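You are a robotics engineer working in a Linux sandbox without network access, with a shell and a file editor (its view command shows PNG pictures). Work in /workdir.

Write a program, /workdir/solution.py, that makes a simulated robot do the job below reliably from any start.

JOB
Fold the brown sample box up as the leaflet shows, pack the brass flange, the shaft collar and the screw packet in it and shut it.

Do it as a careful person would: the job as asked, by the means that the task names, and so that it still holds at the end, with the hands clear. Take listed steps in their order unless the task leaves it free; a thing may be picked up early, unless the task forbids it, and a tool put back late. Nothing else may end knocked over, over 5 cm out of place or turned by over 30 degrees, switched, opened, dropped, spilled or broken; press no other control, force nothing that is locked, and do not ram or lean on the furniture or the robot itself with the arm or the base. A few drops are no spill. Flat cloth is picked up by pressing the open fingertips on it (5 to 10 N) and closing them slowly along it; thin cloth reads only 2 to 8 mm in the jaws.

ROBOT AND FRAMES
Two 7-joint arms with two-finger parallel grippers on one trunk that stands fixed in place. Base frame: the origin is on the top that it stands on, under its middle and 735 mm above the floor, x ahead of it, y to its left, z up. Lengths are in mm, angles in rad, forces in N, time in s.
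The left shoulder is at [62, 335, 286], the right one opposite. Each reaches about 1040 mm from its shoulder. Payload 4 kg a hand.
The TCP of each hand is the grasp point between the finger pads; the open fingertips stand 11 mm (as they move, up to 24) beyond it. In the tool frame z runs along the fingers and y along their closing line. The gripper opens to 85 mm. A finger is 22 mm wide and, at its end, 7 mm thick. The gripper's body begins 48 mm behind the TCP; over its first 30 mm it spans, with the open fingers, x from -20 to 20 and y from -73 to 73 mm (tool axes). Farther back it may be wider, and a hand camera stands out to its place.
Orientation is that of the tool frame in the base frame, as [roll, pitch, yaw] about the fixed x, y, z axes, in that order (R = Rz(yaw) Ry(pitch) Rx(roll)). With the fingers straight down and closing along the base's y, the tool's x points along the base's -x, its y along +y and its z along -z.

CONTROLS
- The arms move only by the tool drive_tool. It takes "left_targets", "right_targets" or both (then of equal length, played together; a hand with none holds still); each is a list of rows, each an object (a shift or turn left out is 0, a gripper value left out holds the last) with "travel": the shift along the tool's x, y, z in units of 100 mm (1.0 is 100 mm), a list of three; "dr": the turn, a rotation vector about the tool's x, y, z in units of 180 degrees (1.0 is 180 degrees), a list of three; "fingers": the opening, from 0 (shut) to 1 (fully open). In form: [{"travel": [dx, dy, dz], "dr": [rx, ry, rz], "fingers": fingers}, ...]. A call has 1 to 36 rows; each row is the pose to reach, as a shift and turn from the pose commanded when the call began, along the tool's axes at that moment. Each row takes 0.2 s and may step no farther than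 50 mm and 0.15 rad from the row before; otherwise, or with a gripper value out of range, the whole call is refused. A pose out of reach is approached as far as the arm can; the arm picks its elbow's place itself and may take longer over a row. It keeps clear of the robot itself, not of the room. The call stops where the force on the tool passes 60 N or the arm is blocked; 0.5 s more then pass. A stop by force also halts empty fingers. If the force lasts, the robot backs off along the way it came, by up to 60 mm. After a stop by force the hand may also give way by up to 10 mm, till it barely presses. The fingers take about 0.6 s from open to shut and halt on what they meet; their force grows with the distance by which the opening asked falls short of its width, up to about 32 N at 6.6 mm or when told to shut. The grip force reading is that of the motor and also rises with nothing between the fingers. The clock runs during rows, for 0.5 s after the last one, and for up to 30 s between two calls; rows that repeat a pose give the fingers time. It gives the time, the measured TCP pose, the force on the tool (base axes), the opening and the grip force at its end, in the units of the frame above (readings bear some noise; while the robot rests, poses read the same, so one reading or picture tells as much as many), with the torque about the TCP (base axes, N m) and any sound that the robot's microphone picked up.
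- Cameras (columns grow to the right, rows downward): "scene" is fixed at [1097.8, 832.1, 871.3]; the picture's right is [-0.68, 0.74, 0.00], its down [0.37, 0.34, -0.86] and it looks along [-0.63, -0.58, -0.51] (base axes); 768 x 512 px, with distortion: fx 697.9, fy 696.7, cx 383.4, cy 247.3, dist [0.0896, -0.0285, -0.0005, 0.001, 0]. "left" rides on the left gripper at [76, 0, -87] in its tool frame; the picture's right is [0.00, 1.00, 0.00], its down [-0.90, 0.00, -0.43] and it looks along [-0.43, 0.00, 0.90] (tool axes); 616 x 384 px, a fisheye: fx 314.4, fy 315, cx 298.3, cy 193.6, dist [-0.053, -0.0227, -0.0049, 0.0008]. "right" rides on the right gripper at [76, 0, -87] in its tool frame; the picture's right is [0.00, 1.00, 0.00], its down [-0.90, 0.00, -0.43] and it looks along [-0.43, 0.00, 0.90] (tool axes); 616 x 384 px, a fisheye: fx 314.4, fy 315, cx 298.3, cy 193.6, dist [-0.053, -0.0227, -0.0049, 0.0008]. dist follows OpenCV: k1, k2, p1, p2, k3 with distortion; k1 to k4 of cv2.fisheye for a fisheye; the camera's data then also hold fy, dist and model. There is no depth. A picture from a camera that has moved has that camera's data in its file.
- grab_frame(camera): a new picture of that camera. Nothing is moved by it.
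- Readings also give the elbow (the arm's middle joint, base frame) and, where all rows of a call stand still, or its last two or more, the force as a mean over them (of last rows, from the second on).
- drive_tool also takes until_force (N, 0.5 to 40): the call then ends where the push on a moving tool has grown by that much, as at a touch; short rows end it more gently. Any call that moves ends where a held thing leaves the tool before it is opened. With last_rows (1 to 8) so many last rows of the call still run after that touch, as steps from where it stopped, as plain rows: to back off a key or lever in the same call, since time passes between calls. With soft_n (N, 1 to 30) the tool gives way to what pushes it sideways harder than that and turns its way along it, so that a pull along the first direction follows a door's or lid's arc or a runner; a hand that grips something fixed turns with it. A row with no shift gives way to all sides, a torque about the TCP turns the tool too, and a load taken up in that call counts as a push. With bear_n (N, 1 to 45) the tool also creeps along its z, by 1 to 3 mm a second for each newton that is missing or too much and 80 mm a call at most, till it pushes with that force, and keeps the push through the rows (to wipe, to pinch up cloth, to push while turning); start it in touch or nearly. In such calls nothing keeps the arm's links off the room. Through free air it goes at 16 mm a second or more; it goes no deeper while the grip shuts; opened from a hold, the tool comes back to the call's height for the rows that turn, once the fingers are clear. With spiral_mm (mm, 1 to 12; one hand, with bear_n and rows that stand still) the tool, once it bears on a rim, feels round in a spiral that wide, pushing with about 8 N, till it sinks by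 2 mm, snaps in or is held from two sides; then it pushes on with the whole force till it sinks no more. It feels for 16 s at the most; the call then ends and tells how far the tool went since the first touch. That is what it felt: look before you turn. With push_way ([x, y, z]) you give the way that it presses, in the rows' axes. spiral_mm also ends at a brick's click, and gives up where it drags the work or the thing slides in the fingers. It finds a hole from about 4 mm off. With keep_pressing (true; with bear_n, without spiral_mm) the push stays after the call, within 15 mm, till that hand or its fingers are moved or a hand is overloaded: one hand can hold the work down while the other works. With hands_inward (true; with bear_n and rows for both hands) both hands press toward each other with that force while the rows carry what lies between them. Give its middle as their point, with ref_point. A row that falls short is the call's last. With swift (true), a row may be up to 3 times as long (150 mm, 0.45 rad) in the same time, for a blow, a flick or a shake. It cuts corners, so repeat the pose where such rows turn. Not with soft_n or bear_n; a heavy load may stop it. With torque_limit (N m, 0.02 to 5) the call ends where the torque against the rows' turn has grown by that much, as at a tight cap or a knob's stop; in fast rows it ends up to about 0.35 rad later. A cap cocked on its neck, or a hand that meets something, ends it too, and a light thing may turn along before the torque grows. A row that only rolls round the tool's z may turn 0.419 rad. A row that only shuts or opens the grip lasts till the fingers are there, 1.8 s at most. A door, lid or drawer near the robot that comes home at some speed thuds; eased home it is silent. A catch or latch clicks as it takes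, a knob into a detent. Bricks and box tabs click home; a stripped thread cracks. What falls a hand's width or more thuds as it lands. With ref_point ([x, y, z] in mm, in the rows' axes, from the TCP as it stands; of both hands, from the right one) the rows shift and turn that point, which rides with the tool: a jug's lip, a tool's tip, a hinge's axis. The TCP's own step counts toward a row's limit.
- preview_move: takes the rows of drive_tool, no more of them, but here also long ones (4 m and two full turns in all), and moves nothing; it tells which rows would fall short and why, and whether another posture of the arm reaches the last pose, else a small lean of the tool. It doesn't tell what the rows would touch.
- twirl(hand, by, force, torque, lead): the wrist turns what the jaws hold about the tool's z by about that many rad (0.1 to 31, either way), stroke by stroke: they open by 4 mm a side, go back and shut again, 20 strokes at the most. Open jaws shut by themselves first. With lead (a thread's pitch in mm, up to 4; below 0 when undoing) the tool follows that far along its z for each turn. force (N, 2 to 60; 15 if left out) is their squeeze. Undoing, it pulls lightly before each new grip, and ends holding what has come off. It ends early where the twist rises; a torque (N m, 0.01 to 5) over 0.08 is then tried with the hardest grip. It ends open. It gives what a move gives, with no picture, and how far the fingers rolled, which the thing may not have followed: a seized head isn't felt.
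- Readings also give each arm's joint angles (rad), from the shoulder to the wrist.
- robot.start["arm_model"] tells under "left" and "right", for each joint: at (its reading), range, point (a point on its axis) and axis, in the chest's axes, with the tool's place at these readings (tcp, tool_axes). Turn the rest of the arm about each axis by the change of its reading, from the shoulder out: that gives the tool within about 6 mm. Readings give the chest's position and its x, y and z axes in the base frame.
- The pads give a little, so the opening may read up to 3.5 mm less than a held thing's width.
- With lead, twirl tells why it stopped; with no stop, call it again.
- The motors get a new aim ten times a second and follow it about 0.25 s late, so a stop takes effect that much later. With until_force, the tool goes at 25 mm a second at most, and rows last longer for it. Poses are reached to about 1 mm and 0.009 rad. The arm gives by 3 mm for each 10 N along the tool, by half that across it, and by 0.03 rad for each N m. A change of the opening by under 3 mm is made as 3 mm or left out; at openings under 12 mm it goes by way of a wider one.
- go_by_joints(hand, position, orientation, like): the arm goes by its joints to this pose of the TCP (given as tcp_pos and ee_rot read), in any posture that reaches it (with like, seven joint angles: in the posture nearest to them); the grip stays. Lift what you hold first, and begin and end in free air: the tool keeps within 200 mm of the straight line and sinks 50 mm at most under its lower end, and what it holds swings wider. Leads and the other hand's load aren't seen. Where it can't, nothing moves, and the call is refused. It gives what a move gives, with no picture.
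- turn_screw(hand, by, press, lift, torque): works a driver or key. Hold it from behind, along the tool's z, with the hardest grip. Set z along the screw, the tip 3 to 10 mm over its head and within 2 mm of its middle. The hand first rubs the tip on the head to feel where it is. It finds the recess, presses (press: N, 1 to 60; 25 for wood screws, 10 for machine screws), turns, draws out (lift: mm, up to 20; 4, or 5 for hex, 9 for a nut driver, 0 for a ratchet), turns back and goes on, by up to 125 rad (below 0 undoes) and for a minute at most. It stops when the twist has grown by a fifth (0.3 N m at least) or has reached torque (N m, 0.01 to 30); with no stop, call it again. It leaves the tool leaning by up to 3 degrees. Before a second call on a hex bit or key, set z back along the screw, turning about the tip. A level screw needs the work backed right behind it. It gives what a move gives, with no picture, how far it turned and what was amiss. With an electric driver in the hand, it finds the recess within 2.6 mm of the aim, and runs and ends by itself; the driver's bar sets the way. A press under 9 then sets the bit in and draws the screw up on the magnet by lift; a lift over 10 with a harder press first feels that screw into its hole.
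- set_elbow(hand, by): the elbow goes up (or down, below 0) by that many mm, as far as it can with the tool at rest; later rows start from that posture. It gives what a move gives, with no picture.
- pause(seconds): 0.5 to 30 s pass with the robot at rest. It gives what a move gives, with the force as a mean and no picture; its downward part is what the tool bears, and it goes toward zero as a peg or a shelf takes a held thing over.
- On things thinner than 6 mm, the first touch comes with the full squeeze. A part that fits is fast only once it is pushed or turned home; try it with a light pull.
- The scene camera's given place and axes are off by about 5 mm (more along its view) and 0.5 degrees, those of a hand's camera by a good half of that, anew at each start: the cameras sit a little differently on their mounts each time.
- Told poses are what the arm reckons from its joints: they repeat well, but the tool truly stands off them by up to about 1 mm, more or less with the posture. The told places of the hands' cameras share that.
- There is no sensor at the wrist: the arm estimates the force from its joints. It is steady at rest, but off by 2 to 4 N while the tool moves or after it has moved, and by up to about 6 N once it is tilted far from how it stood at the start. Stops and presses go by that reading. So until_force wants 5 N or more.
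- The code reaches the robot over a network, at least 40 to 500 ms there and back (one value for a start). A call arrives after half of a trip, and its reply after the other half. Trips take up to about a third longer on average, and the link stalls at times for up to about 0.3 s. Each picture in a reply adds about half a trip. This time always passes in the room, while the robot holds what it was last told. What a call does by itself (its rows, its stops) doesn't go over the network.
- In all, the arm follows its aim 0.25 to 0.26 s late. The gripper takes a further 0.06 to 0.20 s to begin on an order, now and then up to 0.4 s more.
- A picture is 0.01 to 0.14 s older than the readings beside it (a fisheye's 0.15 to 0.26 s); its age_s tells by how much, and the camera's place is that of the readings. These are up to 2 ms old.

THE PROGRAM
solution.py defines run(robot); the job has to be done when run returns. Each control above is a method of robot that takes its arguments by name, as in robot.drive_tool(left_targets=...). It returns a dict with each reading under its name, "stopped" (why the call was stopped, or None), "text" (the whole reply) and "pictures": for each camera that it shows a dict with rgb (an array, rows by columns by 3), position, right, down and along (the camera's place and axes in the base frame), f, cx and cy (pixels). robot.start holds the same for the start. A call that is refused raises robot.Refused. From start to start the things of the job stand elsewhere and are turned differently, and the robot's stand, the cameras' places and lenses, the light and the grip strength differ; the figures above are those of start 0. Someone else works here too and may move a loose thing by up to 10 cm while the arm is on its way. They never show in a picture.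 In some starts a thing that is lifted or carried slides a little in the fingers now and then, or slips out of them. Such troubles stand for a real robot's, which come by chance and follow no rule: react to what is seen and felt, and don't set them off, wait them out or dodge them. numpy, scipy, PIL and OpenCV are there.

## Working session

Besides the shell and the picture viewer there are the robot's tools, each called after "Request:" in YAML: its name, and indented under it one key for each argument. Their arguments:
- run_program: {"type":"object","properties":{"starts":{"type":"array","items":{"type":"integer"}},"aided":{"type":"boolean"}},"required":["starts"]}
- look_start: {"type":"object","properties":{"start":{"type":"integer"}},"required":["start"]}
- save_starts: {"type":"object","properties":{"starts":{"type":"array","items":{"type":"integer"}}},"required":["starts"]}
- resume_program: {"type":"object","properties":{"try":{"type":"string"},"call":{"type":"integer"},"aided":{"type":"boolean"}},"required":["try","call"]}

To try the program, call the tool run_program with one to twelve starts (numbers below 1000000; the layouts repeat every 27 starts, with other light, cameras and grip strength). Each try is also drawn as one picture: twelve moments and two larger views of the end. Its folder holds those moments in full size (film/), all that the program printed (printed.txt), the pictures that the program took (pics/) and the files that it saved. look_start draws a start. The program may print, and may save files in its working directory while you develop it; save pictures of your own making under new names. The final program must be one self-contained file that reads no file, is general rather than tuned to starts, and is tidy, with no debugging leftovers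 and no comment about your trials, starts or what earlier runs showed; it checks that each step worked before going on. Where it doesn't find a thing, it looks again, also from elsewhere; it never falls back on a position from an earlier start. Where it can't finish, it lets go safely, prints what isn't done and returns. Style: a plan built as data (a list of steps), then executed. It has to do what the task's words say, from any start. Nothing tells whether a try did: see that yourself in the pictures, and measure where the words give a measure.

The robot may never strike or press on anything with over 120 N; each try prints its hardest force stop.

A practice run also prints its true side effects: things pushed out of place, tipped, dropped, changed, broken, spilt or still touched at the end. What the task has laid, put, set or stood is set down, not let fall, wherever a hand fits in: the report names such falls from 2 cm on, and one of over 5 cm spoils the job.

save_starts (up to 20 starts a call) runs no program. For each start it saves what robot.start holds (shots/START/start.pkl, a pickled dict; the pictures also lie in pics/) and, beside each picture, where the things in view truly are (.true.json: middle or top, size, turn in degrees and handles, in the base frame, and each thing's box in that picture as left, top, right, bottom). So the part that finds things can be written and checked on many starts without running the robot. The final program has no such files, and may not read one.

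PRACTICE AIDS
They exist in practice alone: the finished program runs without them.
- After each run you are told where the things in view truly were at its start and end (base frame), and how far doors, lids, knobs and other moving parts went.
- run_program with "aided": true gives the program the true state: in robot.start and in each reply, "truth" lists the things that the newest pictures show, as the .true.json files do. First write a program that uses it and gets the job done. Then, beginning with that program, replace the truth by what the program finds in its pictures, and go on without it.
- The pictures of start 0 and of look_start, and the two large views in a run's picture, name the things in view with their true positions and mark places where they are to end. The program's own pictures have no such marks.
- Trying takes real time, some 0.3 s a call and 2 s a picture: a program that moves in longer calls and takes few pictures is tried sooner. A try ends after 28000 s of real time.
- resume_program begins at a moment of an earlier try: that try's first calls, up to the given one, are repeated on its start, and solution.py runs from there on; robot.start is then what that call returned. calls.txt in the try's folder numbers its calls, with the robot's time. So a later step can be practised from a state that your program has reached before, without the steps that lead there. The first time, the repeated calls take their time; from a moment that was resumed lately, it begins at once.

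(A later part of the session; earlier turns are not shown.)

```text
start 72: the program ran to its end; ended at 894 s after 401 calls; force stops 0; side effects: none; picture: runs/077_start72/film.png
truly, at the start (base frame, mm): brown sample box middle [167.0, -32.0, 2.0], turned -94.0 degrees; brass flange middle [112.0, 118.0, 9.0], turned 113.0 degrees; brown sample box inside top [169.0, -32.0, 3.0], turned -94.0 degrees; shaft collar middle [292.0, 191.0, 9.0], turned -118.0 degrees; screw packet middle [99.0, -224.0, 9.0], turned -67.0 degrees; leaflet middle [361.0, -432.0, 133.0], turned -82.0 degrees; brown sample box right lid wing middle [326.0, -132.0, 2.0], turned to 0.0 degrees (shut 90.0, open 0.0); brown sample box lid flap middle [404.0, -49.0, 2.0], turned to 0.0 degrees (shut 90.0, open 0.0); brown sample box left lid wing middle [339.0, 44.0, 2.0], turned to 0.0 degrees (shut 90.0, open 0.0); brown sample box left back ear middle [258.0, 60.0, 2.0], turned to 0.0 degrees (shut 90.0, open 0.0); brown sample box lid middle [330.0, -44.0, 2.0], turned to -0.0 degrees (shut 90.0, open 0.0); brown sample box right back ear middle [243.0, -137.0, 2.0], turned to 0.0 degrees (shut 90.0, open 0.0); brown sample box left side middle [174.0, 67.0, 2.0], turned to -0.0 degrees (shut 90.0, open 0.0); brown sample box back wall middle [251.0, -38.0, 2.0], turned to -0.0 degrees (shut 90.0, open 0.0)
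truly, at the end (base frame, mm): brown sample box middle [119.0, -82.0, 2.0], turned -55.0 degrees; brown sample box inside top [120.0, -81.0, 3.0], turned -55.0 degrees; leaflet middle [361.0, -432.0, 133.0], turned -82.0 degrees
truly, parts that move: brown sample box right lid wing turns from 90 (shut) to 0 (open) degrees: 0 at the start, 0 to 165.4 on the way, 89.6 at the end; brown sample box lid flap turns from 90 (shut) to 0 (open) degrees: 0 at the start, 0 to 135.1 on the way, 86.4 at the end; brown sample box left lid wing turns from 90 (shut) to 0 (open) degrees: 0 at the start, 0 to 167.3 on the way, 88.9 at the end; brown sample box left back ear turns from 90 (shut) to 0 (open) degrees: 0 at the start, -56 to 166.8 on the way, 87.7 at the end; brown sample box lid turns from 90 (shut) to 0 (open) degrees: -0 at the start, -0.2 to 97.1 on the way, 93.1 at the end; brown sample box right back ear turns from 90 (shut) to 0 (open) degrees: 0 at the start, -50.7 to 166.3 on the way, 89.5 at the end; brown sample box left side turns from 90 (shut) to 0 (open) degrees: -0 at the start, -0 to 153.7 on the way, 91 at the end; brown sample box back wall turns from 90 (shut) to 0 (open) degrees: -0 at the start, -1.1 to 87.2 on the way, 87.2 at the end
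The box is folded, packed and shut.

start 56: the program ran to its end; ended at 1681 s after 722 calls; force stops 1, the hardest at 67 N; side effects: none; picture: runs/077_start56/film.png
truly, at the start (base frame, mm): brown sample box middle [140.0, 100.0, 2.0], turned -108.0 degrees; brass flange middle [140.0, 266.0, 9.0], turned -169.0 degrees; brown sample box inside top [141.0, 99.0, 3.0], turned -108.0 degrees; shaft collar middle [258.0, 243.0, 9.0], turned 76.0 degrees; screw packet middle [27.0, -156.0, 9.0], turned 79.0 degrees; brown sample box lid flap middle [366.0, 26.0, 2.0], turned to 0.0 degrees (shut 90.0, open 0.0); brown sample box lid middle [295.0, 49.0, 2.0], turned to -0.0 degrees (shut 90.0, open 0.0); brown sample box left lid wing middle [325.0, 133.0, 2.0], turned to 0.0 degrees (shut 90.0, open 0.0); brown sample box right lid wing middle [270.0, -36.0, 2.0], turned to 0.0 degrees (shut 90.0, open 0.0); brown sample box back wall middle [220.0, 74.0, 2.0], turned to -0.0 degrees (shut 90.0, open 0.0); brown sample box left back ear middle [250.0, 168.0, 2.0], turned to 0.0 degrees (shut 90.0, open 0.0); brown sample box right back ear middle [189.0, -20.0, 2.0], turned to 0.0 degrees (shut 90.0, open 0.0); brown sample box left side middle [170.0, 194.0, 2.0], turned to -0.0 degrees (shut 90.0, open 0.0); brown sample box right side middle [109.0, 6.0, 2.0], turned to -0.0 degrees (shut 90.0, open 0.0); brown sample box front wall middle [60.0, 126.0, 2.0], turned to -0.0 degrees (shut 90.0, open 0.0); leaflet middle [364.0, -336.0, 133.0], turned -98.0 degrees
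truly, at the end (base frame, mm): brown sample box middle [35.0, 135.0, 2.0], turned -105.0 degrees; brass flange middle [66.0, 171.0, 12.0], turned 117.0 degrees; brown sample box inside top [37.0, 135.0, 3.0], turned -105.0 degrees; shaft collar middle [28.0, 91.0, 12.0], turned -175.0 degrees; screw packet middle [11.0, 145.0, 12.0], turned 74.0 degrees; brown sample box lid flap middle [120.0, 113.0, 149.0], turned to 68.4 degrees (shut 90.0, open 0.0); brown sample box lid middle [133.0, 109.0, 85.0], turned to 49.9 degrees (shut 90.0, open 0.0); brown sample box right lid wing middle [98.0, 40.0, 89.0], turned to 75.6 degrees (shut 90.0, open 0.0); brown sample box left lid wing middle [135.0, 183.0, 89.0], turned to 90.8 degrees (shut 90.0, open 0.0); brown sample box right back ear middle [79.0, 71.0, 24.0], turned to 88.6 degrees (shut 90.0, open 0.0); brown sample box back wall middle [112.0, 115.0, 15.0], turned to 36.8 degrees (shut 90.0, open 0.0); brown sample box right side middle [15.0, 61.0, 24.0], turned to 89.1 degrees (shut 90.0, open 0.0); brown sample box wall top middle [-22.0, 150.0, 47.0], turned to 89.1 degrees (shut 90.0, open 0.0); brown sample box left side middle [55.0, 209.0, 24.0], turned to 90.4 degrees (shut 90.0, open 0.0); brown sample box inner wall middle [-18.0, 149.0, 24.0], turned to 90.0 degrees (shut 90.0, open 0.0); brown sample box front wall middle [-25.0, 151.0, 24.0], turned to 89.3 degrees (shut 90.0, open 0.0)
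truly, parts that move: brown sample box lid flap turns from 90 (shut) to 0 (open) degrees: 0 at the start, 0 to 136.7 on the way, 68.4 at the end; brown sample box lid turns from 90 (shut) to 0 (open) degrees: -0 at the start, -0.8 to 96.4 on the way, 49.9 at the end; brown sample box left lid wing turns from 90 (shut) to 0 (open) degrees: 0 at the start, 0 to 166 on the way, 90.8 at the end; brown sample box right lid wing turns from 90 (shut) to 0 (open) degrees: 0 at the start, 0 to 167.7 on the way, 75.6 at the end; brown sample box back wall turns from 90 (shut) to 0 (open) degrees: -0 at the start, -1.8 to 78.8 on the way, 36.8 at the end; brown sample box left back ear turns from 90 (shut) to 0 (open) degrees: 0 at the start, -54.9 to 166.1 on the way, 87.2 at the end; brown sample box right back ear turns from 90 (shut) to 0 (open) degrees: 0 at the start, -49.8 to 164.5 on the way, 88.6 at the end; brown sample box left side turns from 90 (shut) to 0 (open) degrees: -0 at the start, -0 to 153.3 on the way, 90.4 at the end
Trying to fold the lid flap: the lid flap stands at 15 degrees only.
Trying to fold the lid: the box is not to be seen.
Trying to fold the lid: the left hand was stopped: stopped in row 2 (left hand): the force on the tool passed its limit at 67 N (the readings are from after the stop); the commanded pose is now the measured one.
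Trying to fold the lid: the box has been moved.
Trying to fold the lid: the back wall stands at 33 degrees only.
Trying to fold the lid: the right hand was stopped: stopped in row 2 (right hand): the arm was blocked (arm near the robot's body); the commanded pose is now the measured one.
Trying to fold the lid: the back wall stands at 39 degrees only.
Not done: fold the lid; take the hands away

start 69: the program ran to its end; ended at 1393 s after 776 calls; force stops 0; side effects: none; picture: runs/077_start69/film.png
truly, at the start (base frame, mm): brown sample box middle [180.0, 85.0, 2.0], turned -64.0 degrees; brass flange middle [43.0, 232.0, 9.0], turned 139.0 degrees; brown sample box inside top [182.0, 86.0, 3.0], turned -64.0 degrees; shaft collar middle [143.0, 271.0, 9.0], turned -152.0 degrees; screw packet middle [43.0, -165.0, 9.0], turned 161.0 degrees; brown sample box right lid wing middle [368.0, 79.0, 2.0], turned to 0.0 degrees (shut 90.0, open 0.0); brown sample box right back ear middle [299.0, 33.0, 2.0], turned to 0.0 degrees (shut 90.0, open 0.0); brown sample box lid middle [327.0, 157.0, 2.0], turned to -0.0 degrees (shut 90.0, open 0.0); brown sample box right side middle [224.0, -4.0, 2.0], turned to -0.0 degrees (shut 90.0, open 0.0); brown sample box back wall middle [256.0, 122.0, 2.0], turned to -0.0 degrees (shut 90.0, open 0.0); brown sample box lid flap middle [393.0, 190.0, 2.0], turned to 0.0 degrees (shut 90.0, open 0.0); brown sample box left lid wing middle [290.0, 238.0, 2.0], turned to 0.0 degrees (shut 90.0, open 0.0); brown sample box right front ear middle [146.0, -42.0, 2.0], turned to -0.0 degrees (shut 90.0, open 0.0); brown sample box left back ear middle [212.0, 211.0, 2.0], turned to 0.0 degrees (shut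 90.0, open 0.0); brown sample box front wall middle [105.0, 48.0, 2.0], turned to -0.0 degrees (shut 90.0, open 0.0); leaflet middle [390.0, -322.0, 133.0], turned -89.0 degrees
truly, at the end (base frame, mm): brown sample box middle [240.0, 160.0, 2.0], turned -66.0 degrees; brass flange middle [391.0, 383.0, 9.0], turned 124.0 degrees; brown sample box inside top [242.0, 161.0, 3.0], turned -66.0 degrees; shaft collar middle [290.0, 402.0, 9.0], turned -61.0 degrees; screw packet middle [43.0, -165.0, 9.0], turned 161.0 degrees; brown sample box left lid wing middle [356.0, 308.0, 2.0], turned to 0.3 degrees (shut 90.0, open 0.0); brown sample box left back ear middle [276.0, 285.0, 2.0], turned to 0.2 degrees (shut 90.0, open 0.0); brown sample box back wall middle [317.0, 194.0, 2.0], turned to 0.0 degrees (shut 90.0, open 0.0); brown sample box right side middle [280.0, 70.0, 2.0], turned to 0.2 degrees (shut 90.0, open 0.0); brown sample box right back ear middle [357.0, 104.0, 2.0], turned to 0.2 degrees (shut 90.0, open 0.0); brown sample box lid middle [389.0, 226.0, 2.0], turned to 0.0 degrees (shut 90.0, open 0.0); brown sample box lid flap middle [457.0, 257.0, 2.0], turned to 0.2 degrees (shut 90.0, open 0.0); brown sample box front wall middle [163.0, 126.0, 2.0], turned to 0.0 degrees (shut 90.0, open 0.0); brown sample box left side middle [200.0, 251.0, 2.0], turned to 0.3 degrees (shut 90.0, open 0.0); brown sample box right front ear middle [201.0, 35.0, 2.0], turned to 0.1 degrees (shut 90.0, open 0.0); brown sample box right lid wing middle [428.0, 147.0, 2.0], turned to 0.2 degrees (shut 90.0, open 0.0)
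truly, parts that move: brown sample box right lid wing turns from 90 (shut) to 0 (open) degrees: 0 at the start, 0 to 0.3 on the way, 0.2 at the end; brown sample box right back ear turns from 90 (shut) to 0 (open) degrees: 0 at the start, 0 to 0.2 on the way, 0.2 at the end; brown sample box lid turns from 90 (shut) to 0 (open) degrees: -0 at the start, -0 to 0.1 on the way, 0 at the end; brown sample box right side turns from 90 (shut) to 0 (open) degrees: -0 at the start, -0 to 0.3 on the way, 0.2 at the end; brown sample box back wall turns from 90 (shut) to 0 (open) degrees: -0 at the start, -0.1 to 0.1 on the way, 0 at the end; brown sample box lid flap turns from 90 (shut) to 0 (open) degrees: 0 at the start, 0 to 0.3 on the way, 0.2 at the end; brown sample box left lid wing turns from 90 (shut) to 0 (open) degrees: 0 at the start, 0 to 0.4 on the way, 0.3 at the end; brown sample box right front ear turns from 90 (shut) to 0 (open) degrees: -0 at the start, -0 to 0.1 on the way, 0.1 at the end
Trying to fold the right side: the box cannot be brought within reach.
Trying to fold the right side: the box cannot be brought within reach.
Trying to fold the right side: the box cannot be brought within reach.
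Trying to fold the right side: the box cannot be brought within reach.
Trying to fold the right side: the box cannot be brought within reach.
Trying to fold the right side: the box cannot be brought within reach.
Not done: fold the right side; fold the left side; fold the right front ear; fold the left front ear; fold the right back ear; fold the left back ear; fold the front wall; fold the inner wall; pack the brass flange; pack the shaft collar; pack the screw packet; fold the right lid wing; fold the left lid wing; fold the lid flap; fold the lid's crease; fold the lid; take the hands away

start 80: the program ran to its end; ended at 930 s after 403 calls; force stops 1, the hardest at 60 N; side effects: none; picture: runs/077_start80/film.png
truly, at the start (base frame, mm): brown sample box middle [168.0, -1.0, 2.0], turned -108.0 degrees; brass flange middle [12.0, 110.0, 9.0], turned 101.0 degrees; brown sample box inside top [169.0, -1.0, 3.0], turned -108.0 degrees; shaft collar middle [89.0, 166.0, 9.0], turned 82.0 degrees; screw packet middle [134.0, -212.0, 9.0], turned 90.0 degrees; brown sample box lid flap middle [393.0, -75.0, 2.0], turned to 0.0 degrees (shut 90.0, open 0.0); brown sample box lid middle [323.0, -52.0, 2.0], turned to -0.0 degrees (shut 90.0, open 0.0); brown sample box right lid wing middle [297.0, -137.0, 2.0], turned to 0.0 degrees (shut 90.0, open 0.0); brown sample box left lid wing middle [353.0, 31.0, 2.0], turned to 0.0 degrees (shut 90.0, open 0.0); brown sample box back wall middle [248.0, -27.0, 2.0], turned to -0.0 degrees (shut 90.0, open 0.0); brown sample box right back ear middle [216.0, -121.0, 2.0], turned to 0.0 degrees (shut 90.0, open 0.0); brown sample box left back ear middle [278.0, 67.0, 2.0], turned to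 0.0 degrees (shut 90.0, open 0.0); brown sample box right side middle [137.0, -95.0, 2.0], turned to -0.0 degrees (shut 90.0, open 0.0); brown sample box left side middle [199.0, 93.0, 2.0], turned to -0.0 degrees (shut 90.0, open 0.0); leaflet middle [403.0, -424.0, 133.0], turned -94.0 degrees; brown sample box front wall middle [88.0, 26.0, 2.0], turned to -0.0 degrees (shut 90.0, open 0.0)
truly, at the end (base frame, mm): brown sample box middle [121.0, -81.0, 2.0], turned -53.0 degrees; brown sample box inside top [123.0, -80.0, 3.0], turned -53.0 degrees; leaflet middle [403.0, -424.0, 133.0], turned -94.0 degrees
truly, parts that move: brown sample box lid flap turns from 90 (shut) to 0 (open) degrees: 0 at the start, 0 to 140.2 on the way, 86.6 at the end; brown sample box lid turns from 90 (shut) to 0 (open) degrees: -0 at the start, -0.3 to 96.4 on the way, 92.8 at the end; brown sample box right lid wing turns from 90 (shut) to 0 (open) degrees: 0 at the start, 0 to 165.1 on the way, 89.6 at the end; brown sample box left lid wing turns from 90 (shut) to 0 (open) degrees: 0 at the start, 0 to 170.1 on the way, 89.3 at the end; brown sample box back wall turns from 90 (shut) to 0 (open) degrees: -0 at the start, -1.1 to 87.2 on the way, 87.2 at the end; brown sample box right back ear turns from 90 (shut) to 0 (open) degrees: 0 at the start, -60.6 to 165.8 on the way, 89.5 at the end; brown sample box left back ear turns from 90 (shut) to 0 (open) degrees: 0 at the start, -56.4 to 166 on the way, 89.4 at the end; brown sample box right side turns from 90 (shut) to 0 (open) degrees: -0 at the start, -0 to 155.1 on the way, 91.7 at the end
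Trying to pack the brass flange: the left hand was stopped: stopped in row 1 (left hand): the force on the tool passed its limit at 60 N (the readings are from after the stop); the commanded pose is now the measured one.
The box is folded, packed and shut.

start 61: the program ran to its end; ended at 862 s after 430 calls; force stops 0; side effects: none; picture: runs/077_start61/film.png
truly, at the start (base frame, mm): brown sample box middle [147.0, 6.0, 2.0], turned 65.0 degrees; brass flange middle [101.0, -209.0, 9.0], turned 139.0 degrees; brown sample box inside top [145.0, 7.0, 3.0], turned 65.0 degrees; shaft collar middle [205.0, -166.0, 9.0], turned 90.0 degrees; screw packet middle [182.0, 304.0, 9.0], turned -94.0 degrees; brown sample box right front ear middle [268.0, 59.0, 2.0], turned to -0.0 degrees (shut 90.0, open 0.0); brown sample box inner wall middle [269.0, -52.0, 2.0], turned to -0.0 degrees (shut 90.0, open 0.0); brown sample box wall top middle [246.0, -41.0, 2.0], turned to -0.0 degrees (shut 90.0, open 0.0); brown sample box right side middle [189.0, 96.0, 2.0], turned to -0.0 degrees (shut 90.0, open 0.0); brown sample box front wall middle [223.0, -30.0, 2.0], turned to -0.0 degrees (shut 90.0, open 0.0); brown sample box left front ear middle [183.0, -120.0, 2.0], turned to -0.0 degrees (shut 90.0, open 0.0); brown sample box right back ear middle [113.0, 132.0, 2.0], turned to 0.0 degrees (shut 90.0, open 0.0)
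truly, at the end (base frame, mm): brown sample box middle [239.0, 40.0, 2.0], turned 9.0 degrees; brass flange middle [193.0, 51.0, 12.0], turned 59.0 degrees; brown sample box inside top [239.0, 42.0, 3.0], turned 9.0 degrees; shaft collar middle [205.0, -352.0, 9.0], turned 17.0 degrees; screw packet middle [273.0, 500.0, 9.0], turned -120.0 degrees; brown sample box wall top middle [249.0, -17.0, 46.0], turned to 93.7 degrees (shut 90.0, open 0.0); brown sample box front wall middle [250.0, -21.0, 24.0], turned to 89.4 degrees (shut 90.0, open 0.0); brown sample box inner wall middle [248.0, -14.0, 24.0], turned to 85.4 degrees (shut 90.0, open 0.0); brown sample box left side middle [164.0, 28.0, 24.0], turned to 90.0 degrees (shut 90.0, open 0.0); brown sample box right side middle [314.0, 53.0, 24.0], turned to 91.3 degrees (shut 90.0, open 0.0)
truly, parts that move: brown sample box right front ear turns from 90 (shut) to 0 (open) degrees: -0 at the start, -64.6 to 166.1 on the way, 89.6 at the end; brown sample box inner wall turns from 90 (shut) to 0 (open) degrees: -0 at the start, -3.7 to 109.1 on the way, 85.4 at the end; brown sample box wall top turns from 90 (shut) to 0 (open) degrees: -0 at the start, -0 to 98 on the way, 93.7 at the end; brown sample box right side turns from 90 (shut) to 0 (open) degrees: -0 at the start, -0 to 156.3 on the way, 91.3 at the end; brown sample box front wall turns from 90 (shut) to 0 (open) degrees: -0 at the start, -0 to 90.6 on the way, 89.4 at the end; brown sample box left front ear turns from 90 (shut) to 0 (open) degrees: -0 at the start, -47.3 to 164.9 on the way, 89.6 at the end; brown sample box right back ear turns from 90 (shut) to 0 (open) degrees: 0 at the start, -64.5 to 166.5 on the way, 87.6 at the end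; brown sample box back wall turns from 90 (shut) to 0 (open) degrees: -0 at the start, -1.1 to 0.4 on the way, -0 at the end
Trying to check the cameras: the views of the blank disagree.
Trying to check the cameras: the views of the blank disagree.
Trying to check the cameras: the views of the blank disagree.
Trying to pack the shaft collar: the shaft collar is not rightly in the fingers.
Trying to pack the shaft collar: there is no way to the tray.
Trying to pack the shaft collar: there is no way to the tray.
Trying to pack the shaft collar: there is no way to the tray.
Trying to pack the shaft collar: there is no way to the tray.
Trying to pack the shaft collar: there is no way to the tray.
Not done: pack the shaft collar; pack the screw packet; fold the right lid wing; fold the left lid wing; fold the lid flap; fold the lid's crease; fold the lid; take the hands away

start 74: the program ran to its end; ended at 595 s after 240 calls; force stops 0; side effects: none; picture: runs/077_start74/film.png
truly, at the start (base frame, mm): brown sample box middle [234.0, -3.0, 2.0], turned 85.0 degrees; brass flange middle [256.0, -243.0, 9.0], turned 132.0 degrees; brown sample box inside top [232.0, -3.0, 3.0], turned 85.0 degrees; shaft collar middle [142.0, -176.0, 9.0], turned -160.0 degrees; screw packet middle [85.0, 182.0, 9.0], turned 123.0 degrees; brown sample box right front ear middle [329.0, 87.0, 2.0], turned to -0.0 degrees (shut 90.0, open 0.0); brown sample box inner wall middle [369.0, -16.0, 2.0], turned to -0.0 degrees (shut 90.0, open 0.0); brown sample box wall top middle [344.0, -13.0, 2.0], turned to -0.0 degrees (shut 90.0, open 0.0); brown sample box front wall middle [318.0, -11.0, 2.0], turned to -0.0 degrees (shut 90.0, open 0.0); brown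 sample box right side middle [243.0, 95.0, 2.0], turned to -0.0 degrees (shut 90.0, open 0.0); brown sample box left front ear middle [311.0, -110.0, 2.0], turned to -0.0 degrees (shut 90.0, open 0.0); brown sample box right back ear middle [160.0, 103.0, 2.0], turned to 0.0 degrees (shut 90.0, open 0.0); brown sample box left side middle [225.0, -102.0, 2.0], turned to -0.0 degrees (shut 90.0, open 0.0); brown sample box back wall middle [150.0, 4.0, 2.0], turned to -0.0 degrees (shut 90.0, open 0.0)
truly, at the end (base frame, mm): brown sample box middle [234.0, -3.0, 2.0], turned 85.0 degrees; brass flange middle [256.0, -243.0, 9.0], turned 132.0 degrees; brown sample box inside top [232.0, -3.0, 3.0], turned 85.0 degrees; shaft collar middle [142.0, -176.0, 9.0], turned -160.0 degrees; screw packet middle [85.0, 182.0, 9.0], turned 123.0 degrees; folded blue t-shirt middle [168.0, 814.0, 29.0], turned 91.0 degrees
truly, parts that move: brown sample box right front ear turns from 90 (shut) to 0 (open) degrees: -0 at the start, -0 to -0 on the way, -0 at the end; brown sample box inner wall turns from 90 (shut) to 0 (open) degrees: -0 at the start, -0 to -0 on the way, -0 at the end; brown sample box wall top turns from 90 (shut) to 0 (open) degrees: -0 at the start, -0 to -0 on the way, -0 at the end; brown sample box front wall turns from 90 (shut) to 0 (open) degrees: -0 at the start, -0 to -0 on the way, -0 at the end; brown sample box right side turns from 90 (shut) to 0 (open) degrees: -0 at the start, -0 to -0 on the way, -0 at the end; brown sample box left front ear turns from 90 (shut) to 0 (open) degrees: -0 at the start, -0 to -0 on the way, -0 at the end; brown sample box right back ear turns from 90 (shut) to 0 (open) degrees: 0 at the start, 0 to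 0 on the way, 0 at the end; brown sample box left side turns from 90 (shut) to 0 (open) degrees: -0 at the start, -0 to -0 on the way, -0 at the end
Trying to find the blank and the items: the blank is not to be seen.
Trying to find the blank and the items: the blank is not to be seen.
Trying to find the blank and the items: the blank is not to be seen.
Trying to find the blank and the items: the blank is not to be seen.
Trying to find the blank and the items: the blank is not to be seen.
Trying to find the blank and the items: the blank is not to be seen.
Not done: find the blank and the items; check the cameras; choose where to fold; fold the right side; fold the left side; fold the right front ear; fold the left front ear; fold the right back ear; fold the left back ear; fold the front wall; fold the inner wall; pack the brass flange; pack the shaft collar; pack the screw packet; fold the right lid wing; fold the left lid wing; fold the lid flap; fold the lid's crease; fold the lid; take the hands away

start 79: the program ran to its end; ended at 1415 s after 580 calls; force stops 0; side effects: none; picture: runs/077_start79/film.png
truly, at the start (base frame, mm): brown sample box middle [196.0, -46.0, 2.0], turned 87.0 degrees; brass flange middle [157.0, 131.0, 9.0], turned -106.0 degrees; brown sample box inside top [194.0, -46.0, 3.0], turned 87.0 degrees; shaft collar middle [162.0, -300.0, 9.0], turned 31.0 degrees; screw packet middle [180.0, 217.0, 9.0], turned -47.0 degrees; brown sample box right front ear middle [288.0, 48.0, 2.0], turned to -0.0 degrees (shut 90.0, open 0.0); brown sample box inner wall middle [331.0, -54.0, 2.0], turned to -0.0 degrees (shut 90.0, open 0.0); brown sample box wall top middle [306.0, -52.0, 2.0], turned to -0.0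 degrees (shut 90.0, open 0.0); brown sample box left front ear middle [277.0, -150.0, 2.0], turned to -0.0 degrees (shut 90.0, open 0.0); brown sample box front wall middle [280.0, -51.0, 2.0], turned to -0.0 degrees (shut 90.0, open 0.0); brown sample box right side middle [202.0, 53.0, 2.0], turned to 0.0 degrees (shut 90.0, open 0.0); brown sample box left side middle [190.0, -145.0, 2.0], turned to -0.0 degrees (shut 90.0, open 0.0); brown sample box right back ear middle [118.0, 58.0, 2.0], turned to 0.0 degrees (shut 90.0, open 0.0)
truly, at the end (base frame, mm): brown sample box middle [251.0, -228.0, 2.0], turned 10.0 degrees; brown sample box lid middle [249.0, -219.0, 58.0], turned to 82.4 degrees (shut 90.0, open 0.0); brown sample box left lid wing middle [179.0, -238.0, 42.0], turned to 89.4 degrees (shut 90.0, open 0.0); brown sample box lid flap middle [260.0, -276.0, 51.0], turned to 92.2 degrees (shut 90.0, open 0.0); brown sample box wall top middle [261.0, -286.0, 46.0], turned to 93.6 degrees (shut 90.0, open 0.0); brown sample box left side middle [176.0, -242.0, 24.0], turned to 91.3 degrees (shut 90.0, open 0.0); brown sample box inner wall middle [261.0, -282.0, 24.0], turned to 85.5 degrees (shut 90.0, open 0.0); brown sample box back wall middle [239.0, -166.0, 24.0], turned to 86.0 degrees (shut 90.0, open 0.0); brown sample box front wall middle [262.0, -289.0, 24.0], turned to 89.4 degrees (shut 90.0, open 0.0); brown sample box right lid wing middle [321.0, -212.0, 42.0], turned to 89.0 degrees (shut 90.0, open 0.0); brown sample box right side middle [326.0, -215.0, 24.0], turned to 91.3 degrees (shut 90.0, open 0.0)
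truly, parts that move: brown sample box right front ear turns from 90 (shut) to 0 (open) degrees: -0 at the start, -59.2 to 165.5 on the way, 89.6 at the end; brown sample box inner wall turns from 90 (shut) to 0 (open) degrees: -0 at the start, -2.9 to 109.4 on the way, 85.5 at the end; brown sample box wall top turns from 90 (shut) to 0 (open) degrees: -0 at the start, -0 to 96.2 on the way, 93.6 at the end; brown sample box left front ear turns from 90 (shut) to 0 (open) degrees: -0 at the start, -61.8 to 164.2 on the way, 89.6 at the end; brown sample box front wall turns from 90 (shut) to 0 (open) degrees: -0 at the start, -0 to 90.7 on the way, 89.4 at the end; brown sample box right side turns from 90 (shut) to 0 (open) degrees: 0 at the start, 0 to 154.6 on the way, 91.3 at the end; brown sample box left side turns from 90 (shut) to 0 (open) degrees: -0 at the start, -0 to 155.4 on the way, 91.3 at the end; brown sample box right back ear turns from 90 (shut) to 0 (open) degrees: 0 at the start, -59.2 to 168.9 on the way, 89.4 at the end
Trying to fold the lid: the back wall stands at 29 degrees only.
Trying to fold the lid: the lid stands at 79 degrees only.
Trying to fold the lid: the fingers caught more than the side wall.
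Trying to fold the lid: the lid stands at 82 degrees only.
Trying to fold the lid: the lid stands at 82 degrees only.
Trying to fold the lid: the lid stands at 82 degrees only.
Not done: fold the lid; take the hands away

start 60: the program ran to its end; ended at 1417 s after 577 calls; force stops 1, the hardest at 72 N; side effects: none; picture: runs/077_start60/film.png
truly, at the start (base frame, mm): brown sample box middle [181.0, 64.0, 2.0], turned 82.0 degrees; brass flange middle [194.0, -85.0, 9.0], turned -107.0 degrees; brown sample box inside top [179.0, 64.0, 3.0], turned 82.0 degrees; shaft collar middle [86.0, -210.0, 9.0], turned 151.0 degrees; screw packet middle [244.0, 263.0, 9.0], turned -117.0 degrees; brown sample box right front ear middle [280.0, 150.0, 2.0], turned to -0.0 degrees (shut 90.0, open 0.0); brown sample box left front ear middle [253.0, -46.0, 2.0], turned to -0.0 degrees (shut 90.0, open 0.0); brown sample box inner wall middle [315.0, 45.0, 2.0], turned to 0.0 degrees (shut 90.0, open 0.0); brown sample box wall top middle [290.0, 49.0, 2.0], turned to -0.0 degrees (shut 90.0, open 0.0); brown sample box front wall middle [264.0, 52.0, 2.0], turned to -0.0 degrees (shut 90.0, open 0.0); brown sample box right side middle [194.0, 162.0, 2.0], turned to -0.0 degrees (shut 90.0, open 0.0); brown sample box left side middle [167.0, -34.0, 2.0], turned to -0.0 degrees (shut 90.0, open 0.0); brown sample box right back ear middle [112.0, 173.0, 2.0], turned to 0.0 degrees (shut 90.0, open 0.0)
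truly, at the end (base frame, mm): brown sample box middle [140.0, 101.0, 2.0], turned -73.0 degrees; brown sample box inside top [142.0, 102.0, 3.0], turned -73.0 degrees
truly, parts that move: brown sample box right front ear turns from 90 (shut) to 0 (open) degrees: -0 at the start, -57.2 to 165 on the way, 89.6 at the end; brown sample box left front ear turns from 90 (shut) to 0 (open) degrees: -0 at the start, -49.1 to 165.7 on the way, 89.6 at the end; brown sample box inner wall turns from 90 (shut) to 0 (open) degrees: 0 at the start, -3.1 to 108.6 on the way, 85.3 at the end; brown sample box wall top turns from 90 (shut) to 0 (open) degrees: -0 at the start, -0 to 97.8 on the way, 93.8 at the end; brown sample box front wall turns from 90 (shut) to 0 (open) degrees: -0 at the start, -0 to 90.7 on the way, 89.4 at the end; brown sample box right side turns from 90 (shut) to 0 (open) degrees: -0 at the start, -0 to 154 on the way, 91.1 at the end; brown sample box left side turns from 90 (shut) to 0 (open) degrees: -0 at the start, -0 to 151.6 on the way, 91.7 at the end; brown sample box right back ear turns from 90 (shut) to 0 (open) degrees: 0 at the start, -57.2 to 167.2 on the way, 89.4 at the end
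Trying to pack the brass flange: the box has been moved.
Trying to pack the brass flange: the box has been moved.
Trying to pack the shaft collar: the box has been moved.
Trying to pack the screw packet: the screw packet is not rightly in the fingers.
Trying to pack the screw packet: the screw packet has been moved.
Trying to pack the screw packet: the box has been moved.
Trying to fold the lid: the left hand was stopped: stopped in row 3 (left hand): the force on the tool passed its limit at 72 N (the readings are from after the stop); the commanded pose is now the measured one.
The box is folded, packed and shut.

start 65: the program ran to its end; ended at 1867 s after 790 calls; force stops 0; side effects: sample box on the floor; sample flange on the floor; sample collar on the floor; sample screws on the floor; picture: runs/077_start65/film.png
truly, at the start (base frame, mm): brown sample box middle [156.0, 25.0, 2.0], turned 55.0 degrees; brass flange middle [90.0, -173.0, 9.0], turned -165.0 degrees; brown sample box inside top [155.0, 26.0, 3.0], turned 55.0 degrees; shaft collar middle [191.0, -219.0, 9.0], turned 92.0 degrees; screw packet middle [161.0, 295.0, 9.0], turned -165.0 degrees; brown sample box right front ear middle [284.0, 55.0, 2.0], turned to -0.0 degrees (shut 90.0, open 0.0); brown sample box right side middle [214.0, 106.0, 2.0], turned to -0.0 degrees (shut 90.0, open 0.0); brown sample box inner wall middle [267.0, -54.0, 2.0], turned to -0.0 degrees (shut 90.0, open 0.0); brown sample box wall top middle [246.0, -39.0, 2.0], turned to -0.0 degrees (shut 90.0, open 0.0); brown sample box front wall middle [225.0, -24.0, 2.0], turned to -0.0 degrees (shut 90.0, open 0.0); brown sample box right back ear middle [145.0, 154.0, 2.0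], turned to 0.0 degrees (shut 90.0, open 0.0); brown sample box left front ear middle [170.0, -106.0, 2.0], turned to -0.0 degrees (shut 90.0, open 0.0)
truly, at the end (base frame, mm): brown sample box middle [286.0, 352.0, -657.0], turned 39.0 degrees; brass flange middle [249.0, 223.0, -726.0], turned 51.0 degrees; brown sample box inside top [287.0, 351.0, -657.0], turned 39.0 degrees; shaft collar middle [406.0, 1545.0, -715.0], turned 39.0 degrees; screw packet middle [245.0, 853.0, -717.0], turned -55.0 degrees
truly, parts that move: brown sample box right front ear turns from 90 (shut) to 0 (open) degrees: -0 at the start, -68.1 to 165.9 on the way, 89.6 at the end; brown sample box right side turns from 90 (shut) to 0 (open) degrees: -0 at the start, -0 to 157.4 on the way, 91.5 at the end; brown sample box inner wall turns from 90 (shut) to 0 (open) degrees: -0 at the start, -2.8 to 126.9 on the way, 87.1 at the end; brown sample box wall top turns from 90 (shut) to 0 (open) degrees: -0 at the start, -0 to 95.8 on the way, 92 at the end; brown sample box front wall turns from 90 (shut) to 0 (open) degrees: -0 at the start, -0.1 to 90.7 on the way, 89.4 at the end; brown sample box right back ear turns from 90 (shut) to 0 (open) degrees: 0 at the start, -68 to 167.6 on the way, 89.3 at the end; brown sample box left front ear turns from 90 (shut) to 0 (open) degrees: -0 at the start, -62.7 to 165.8 on the way, 89.6 at the end; brown sample box right lid wing turns from 90 (shut) to 0 (open) degrees: 0 at the start, 0 to 167 on the way, 89.2 at the end
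Trying to fold the inner wall: the front wall stands at 56 degrees only.
Trying to fold the lid: the box is not to be seen.
Trying to fold the lid: the box is not to be seen.
Trying to fold the lid: the box is not to be seen.
Trying to fold the lid: the box is not to be seen.
Trying to fold the lid: the box is not to be seen.
Trying to fold the lid: the box is not to be seen.
Not done: fold the lid; take the hands away
```

```bash
cd /workdir; ls; wc -l src/*; cat my/sum.sh; cat my/l.sh; cat my/mk.sh
```

```text
my
pics
runs
shots
solution.py
src
start0
  114 src/a_head.py
  113 src/b_arm.py
   78 src/c_box.py
  234 src/d_folds.py
  154 src/dev.py
  294 src/e_see.py
  282 src/f_room.py
  148 src/g_plan.py
  468 src/h_job.py
   22 src/i_run.py
   12 src/s1.py
    8 src/x1.py
 1927 total
for d in /workdir/runs/$1_*; do echo "=== $(basename $d)"; grep -v -E "^  (loc|find|cal|survey|way|mine)|^(unfold|find the|check the|choose)|JOINTS" $d/log.txt | sed -e "s/[{}',]//g; s/: /=/g; s/  */ /g; s/real=[0-9]*//; s/^fold the //" | cut -c1-${2:-130}; done
cat /workdir/runs/$1*/log.txt | grep -v "mine sync" | sed "s/[{}',]//g; s/: /=/g; s/  */ /g" | cut -c1-${2:-130}
cd /workdir/src; cat [a-i]_*.py $1 > ../solution.py
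```

```bash
cd /workdir; cat src/a_head.py src/b_arm.py
```

```text
"""Fold the brown sample box, pack the flange, the collar and the screw packet, and shut it.

Lengths are in mm, angles in degrees. The box frame has its origin under the middle of the box's
floor, x toward one side wall and y toward the lid. Every fold is written down as hand strokes in
that frame; the box is then placed where both arms can make these strokes.
"""
import re
from collections import namedtuple
from itertools import product, takewhile

import cv2
import numpy as np
from scipy import ndimage, sparse
from scipy.optimize import least_squares
from scipy.sparse.csgraph import dijkstra
from scipy.spatial.transform import Rotation

HANDS = ("left", "right")
OTHER = {"left": "right", "right": "left"}
SIDE = {"left": 1, "right": -1}
UP = np.array([0.0, 0.0, 1.0])


class Trouble(Exception):
    """Something did not go as meant; the step may be tried again."""


# ---------------------------------------------------------------------------------- geometry

Pose = namedtuple("Pose", "p R gap")  # TCP, tool axes, opening of the fingers


def sin(deg):
    return np.sin(np.radians(deg))


def cos(deg):
    return np.cos(np.radians(deg))


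def wrap(deg):
    return (deg + 180) % 360 - 180


def heading(deg):
    return np.stack([cos(deg), sin(deg), np.zeros_like(deg, float)], -1)


def azimuth(v):
    return np.degrees(np.arctan2(v[..., 1], v[..., 0]))


def dot(a, b):
    return np.einsum("...i,...i->...", a, b)


def norm(v):
    return np.sqrt(dot(v, v))


def turn(vector):
    """Rotation matrix of a rotation vector in degrees."""
    return Rotation.from_rotvec(np.radians(vector)).as_matrix()


def placed(points, place):
    """Box-frame points (n, 3) in the base frame, for one place (x, y, yaw) or an array of them."""
    place = np.asarray(place, float)
    yaw = place[..., 2]
    axes = np.stack([heading(yaw), heading(yaw + 90), UP + 0 * place, place * (1, 1, 0)], -2)
    return np.c_[points, np.ones(len(points))] @ axes


def at_height(points, z):
    return np.concatenate([points[..., :2], np.full(points.shape[:-1] + (1,), float(z))], -1)


def carried(pose, place):
    """A box-frame pose in the base frame."""
    return Pose(placed([pose.p], place)[0], turn(UP * place[2]) @ pose.R, pose.gap)


def aim(camera, toward=0.0, lean=0.0):
    """Tool axes with the fingers down, the camera to one side and the wrist leaning to another."""
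    upright = np.column_stack([heading(camera), heading(camera - 90), -UP])
    return turn(heading(toward + 90) * lean) @ upright


def finger_reach(gap):
    """How far the fingertips stand beyond the TCP."""
    return 24 - 13 * (gap / 85) ** 2.2


def tip(x, y, z, R, edge=(0, 0), gap=0.0):
    """The pose that puts a point of the fingertips' end plane (edge: its tool x, y) at x, y, z."""
    return Pose(np.array([x, y, z], float) - R @ [edge[0], edge[1], finger_reach(gap)], R, gap)


def raised(pose, by):
    return pose._replace(p=pose.p + UP * by)


def tip_of(pose):
    return pose.p + pose.R[:, 2] * finger_reach(pose.gap)


def mirrored(pose):
    flip = np.diag([-1.0, 1, 1])
    return Pose(flip @ pose.p, flip @ pose.R @ np.diag([1.0, -1, 1]), pose.gap)


def grid(*axes):
    return np.stack(np.meshgrid(*axes, indexing="ij"), -1).astype(float)


# -------------------------------------------------------------------------------------- arms

SHOULDER = {"left": np.array([60.0, 330, 286]), "right": np.array([60.0, -330, 286])}
UPPER_ARM, FOREARM, WRIST_TO_TCP, LINK = 421.0, 314.0, 309.5, 52.0
NEAREST_WRIST, FARTHEST_WRIST, MOST_ROLL = 252.0, 700.0, 155.0
OVERHEAD = 320.0  # a hand this high passes over everything on the table


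def wrist_of(pose):
    return pose.p - WRIST_TO_TCP * pose.R[:, 2]


def forearm_of(hand, wrist):
    """Direction from the raised elbow to the wrist, and the elbow's axis."""
    span = wrist - SHOULDER[hand]
    length = norm(span)
    bend = np.arccos(np.clip((FOREARM**2 + length**2 - UPPER_ARM**2) / (2 * FOREARM * length), -1, 1))
    slope = (np.arcsin(span[..., 2] / length) - bend)[..., None]
    return np.cos(slope) * heading(azimuth(span)) + np.sin(slope) * UP, heading(azimuth(span) + 90)


def least_radius(wrist_height):
    """How far out a wrist this high must be for the upper arm to lean forward."""
    under_elbow = SHOULDER["left"][2] + UPPER_ARM - 3 - wrist_height
    return 46 + np.sqrt(np.maximum(FOREARM**2 - under_elbow**2, 0))


def reach_margin(hand, wrist, camera, fingers):
    """How far (about in mm) the arm stays from its limits; camera, fingers: the tool's x and z."""
    span = wrist - SHOULDER[hand]
    length = norm(span)
    along, axis = forearm_of(hand, wrist)
    outward = np.cross(along, axis)
    straight = camera - (dot(camera, along) / (1 + dot(fingers, along)))[..., None] * (along + fingers)
    twist = np.degrees(np.arctan2(dot(straight, axis), dot(straight, outward)))
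    bend = np.degrees(np.arccos(np.clip(dot(fingers, along), -1, 1)))
    swivel = np.degrees(np.arctan2(-dot(fingers, axis), np.abs(dot(fingers, outward))))
    roll = np.maximum(np.abs(twist), np.abs(twist - swivel * np.minimum(1, bend / 20)))
    return np.min([length - NEAREST_WRIST, FARTHEST_WRIST - length, MOST_ROLL - roll, 108 - bend,
                   160 - np.abs(azimuth(span)), norm(span[..., :2]) - least_radius(wrist[..., 2]) + 15], 0)


def hand_balls(pose):
    """Balls (x, y, z, radius) that cover the hand up to the wrist."""
    half, end = pose.gap / 2, finger_reach(pose.gap)
    balls = [(0, 0, -62, 26), (0, 0, -105, 39), (0, 0, -150, 41), (0, 0, -200, 41), (0, 0, -250, 44),
             (0, 0, -WRIST_TO_TCP, 58), (-40, 0, -101, 23), (80, 0, -101, 26), (48, 0, -112, 15)]
    for s in (-1, 1):
        balls += [(0, s * (half + 3), end - 8, 10), (0, s * (half + 4), end - 25, 12),
                  (0, s * (half + 13), end - 46, 20), (0, s * (41 + half / 4), -50, 24),
                  (57, s * 22, -153, 26)]
    balls = np.array(balls, float)
    balls[:, :3] = pose.p + balls[:, :3] @ pose.R.T
    return balls


def arm_balls(hand, pose):
    wrist = wrist_of(pose)
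    elbow = wrist - FOREARM * forearm_of(hand, wrist)[0]
    links = np.r_[np.linspace(wrist, elbow, 7)[1:], np.linspace(elbow, SHOULDER[hand], 8)[1:-1]]
    return np.r_[hand_balls(pose), np.c_[links, np.full(len(links), LINK)]]


def ball_gap(a, b):
    return (norm(a[:, None, :3] - b[:, :3]) - a[:, None, 3] - b[:, 3]).min()


def posture(hand, pose):
    """A pose as the wrist's x and y from the shoulder, the TCP's z, the roll and two leans."""
    span = wrist_of(pose) - SHOULDER[hand]
    tilt = np.cross(-UP, pose.R[:, 2])
    tilt *= np.degrees(np.arccos(np.clip(-pose.R[2, 2], -1, 1))) / max(norm(tilt), 1e-9)
    camera = azimuth((turn(-tilt) @ pose.R)[:, 0])
    return np.r_[span[:2], pose.p[2], wrap(camera - azimuth(span)), (turn(-UP * camera) @ tilt)[:2]]


def posed(hand, numbers, gap, radius=280):
    """The pose of a posture, with the wrist kept at least radius off the shoulder."""
    R = turn(UP * (azimuth(numbers) + numbers[3])) @ turn([*numbers[4:], 0]) @ aim(0)
    radius = max(norm(numbers[:2]), radius, least_radius(numbers[2] - WRIST_TO_TCP * R[2, 2]))
    wrist = SHOULDER[hand] + radius * heading(azimuth(numbers))
    return Pose(at_height(wrist + WRIST_TO_TCP * R[:, 2], numbers[2]), R, gap)


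def glide(hand, start, goal):
    """Poses from start to goal that keep the wrist off the shoulder and never wind it up."""
    a, b = posture(hand, start), posture(hand, goal)
    swing, radius = azimuth(b) - azimuth(a), min(norm(a[:2]), norm(b[:2]), 280)
    if abs(swing) > 120:
        midway = posed(hand, np.r_[heading(azimuth(a) + swing / 2)[:2], (a + b)[2:] / 2], goal.gap, radius)
        return glide(hand, start, midway) + glide(hand, midway, goal)
    length = max(norm((b - a)[:3]) + abs(swing), 5.6 * (abs(swing + b[3] - a[3]) + norm((b - a)[4:])))
    return [posed(hand, row, goal.gap, radius) for row in np.linspace(a, b, int(length / 42) + 2)[1:-1]] + [goal]


def over_the_top(hand, start, goal):
    a, b = (posed(hand, posture(hand, raised(pose, OVERHEAD + 5 - pose.p[2])), goal.gap) for pose in (start, goal))
    return glide(hand, start, a) + glide(hand, a, b) + glide(hand, b, goal)


def upright(hand, bearing, z, roll, radius=0):
    """A pose with open fingers pointing down, at this bearing from the shoulder."""
    radius = max(radius, least_radius(z + WRIST_TO_TCP))
    return Pose(at_height(SHOULDER[hand] + radius * heading(bearing), z), aim(bearing + roll), 85.0)


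def bearing_of(hand, pose):
    return azimuth(wrist_of(pose) - SHOULDER[hand])


def roll_of(hand, pose):
    return wrap(azimuth(pose.R[:, 0]) - bearing_of(hand, pose))
```

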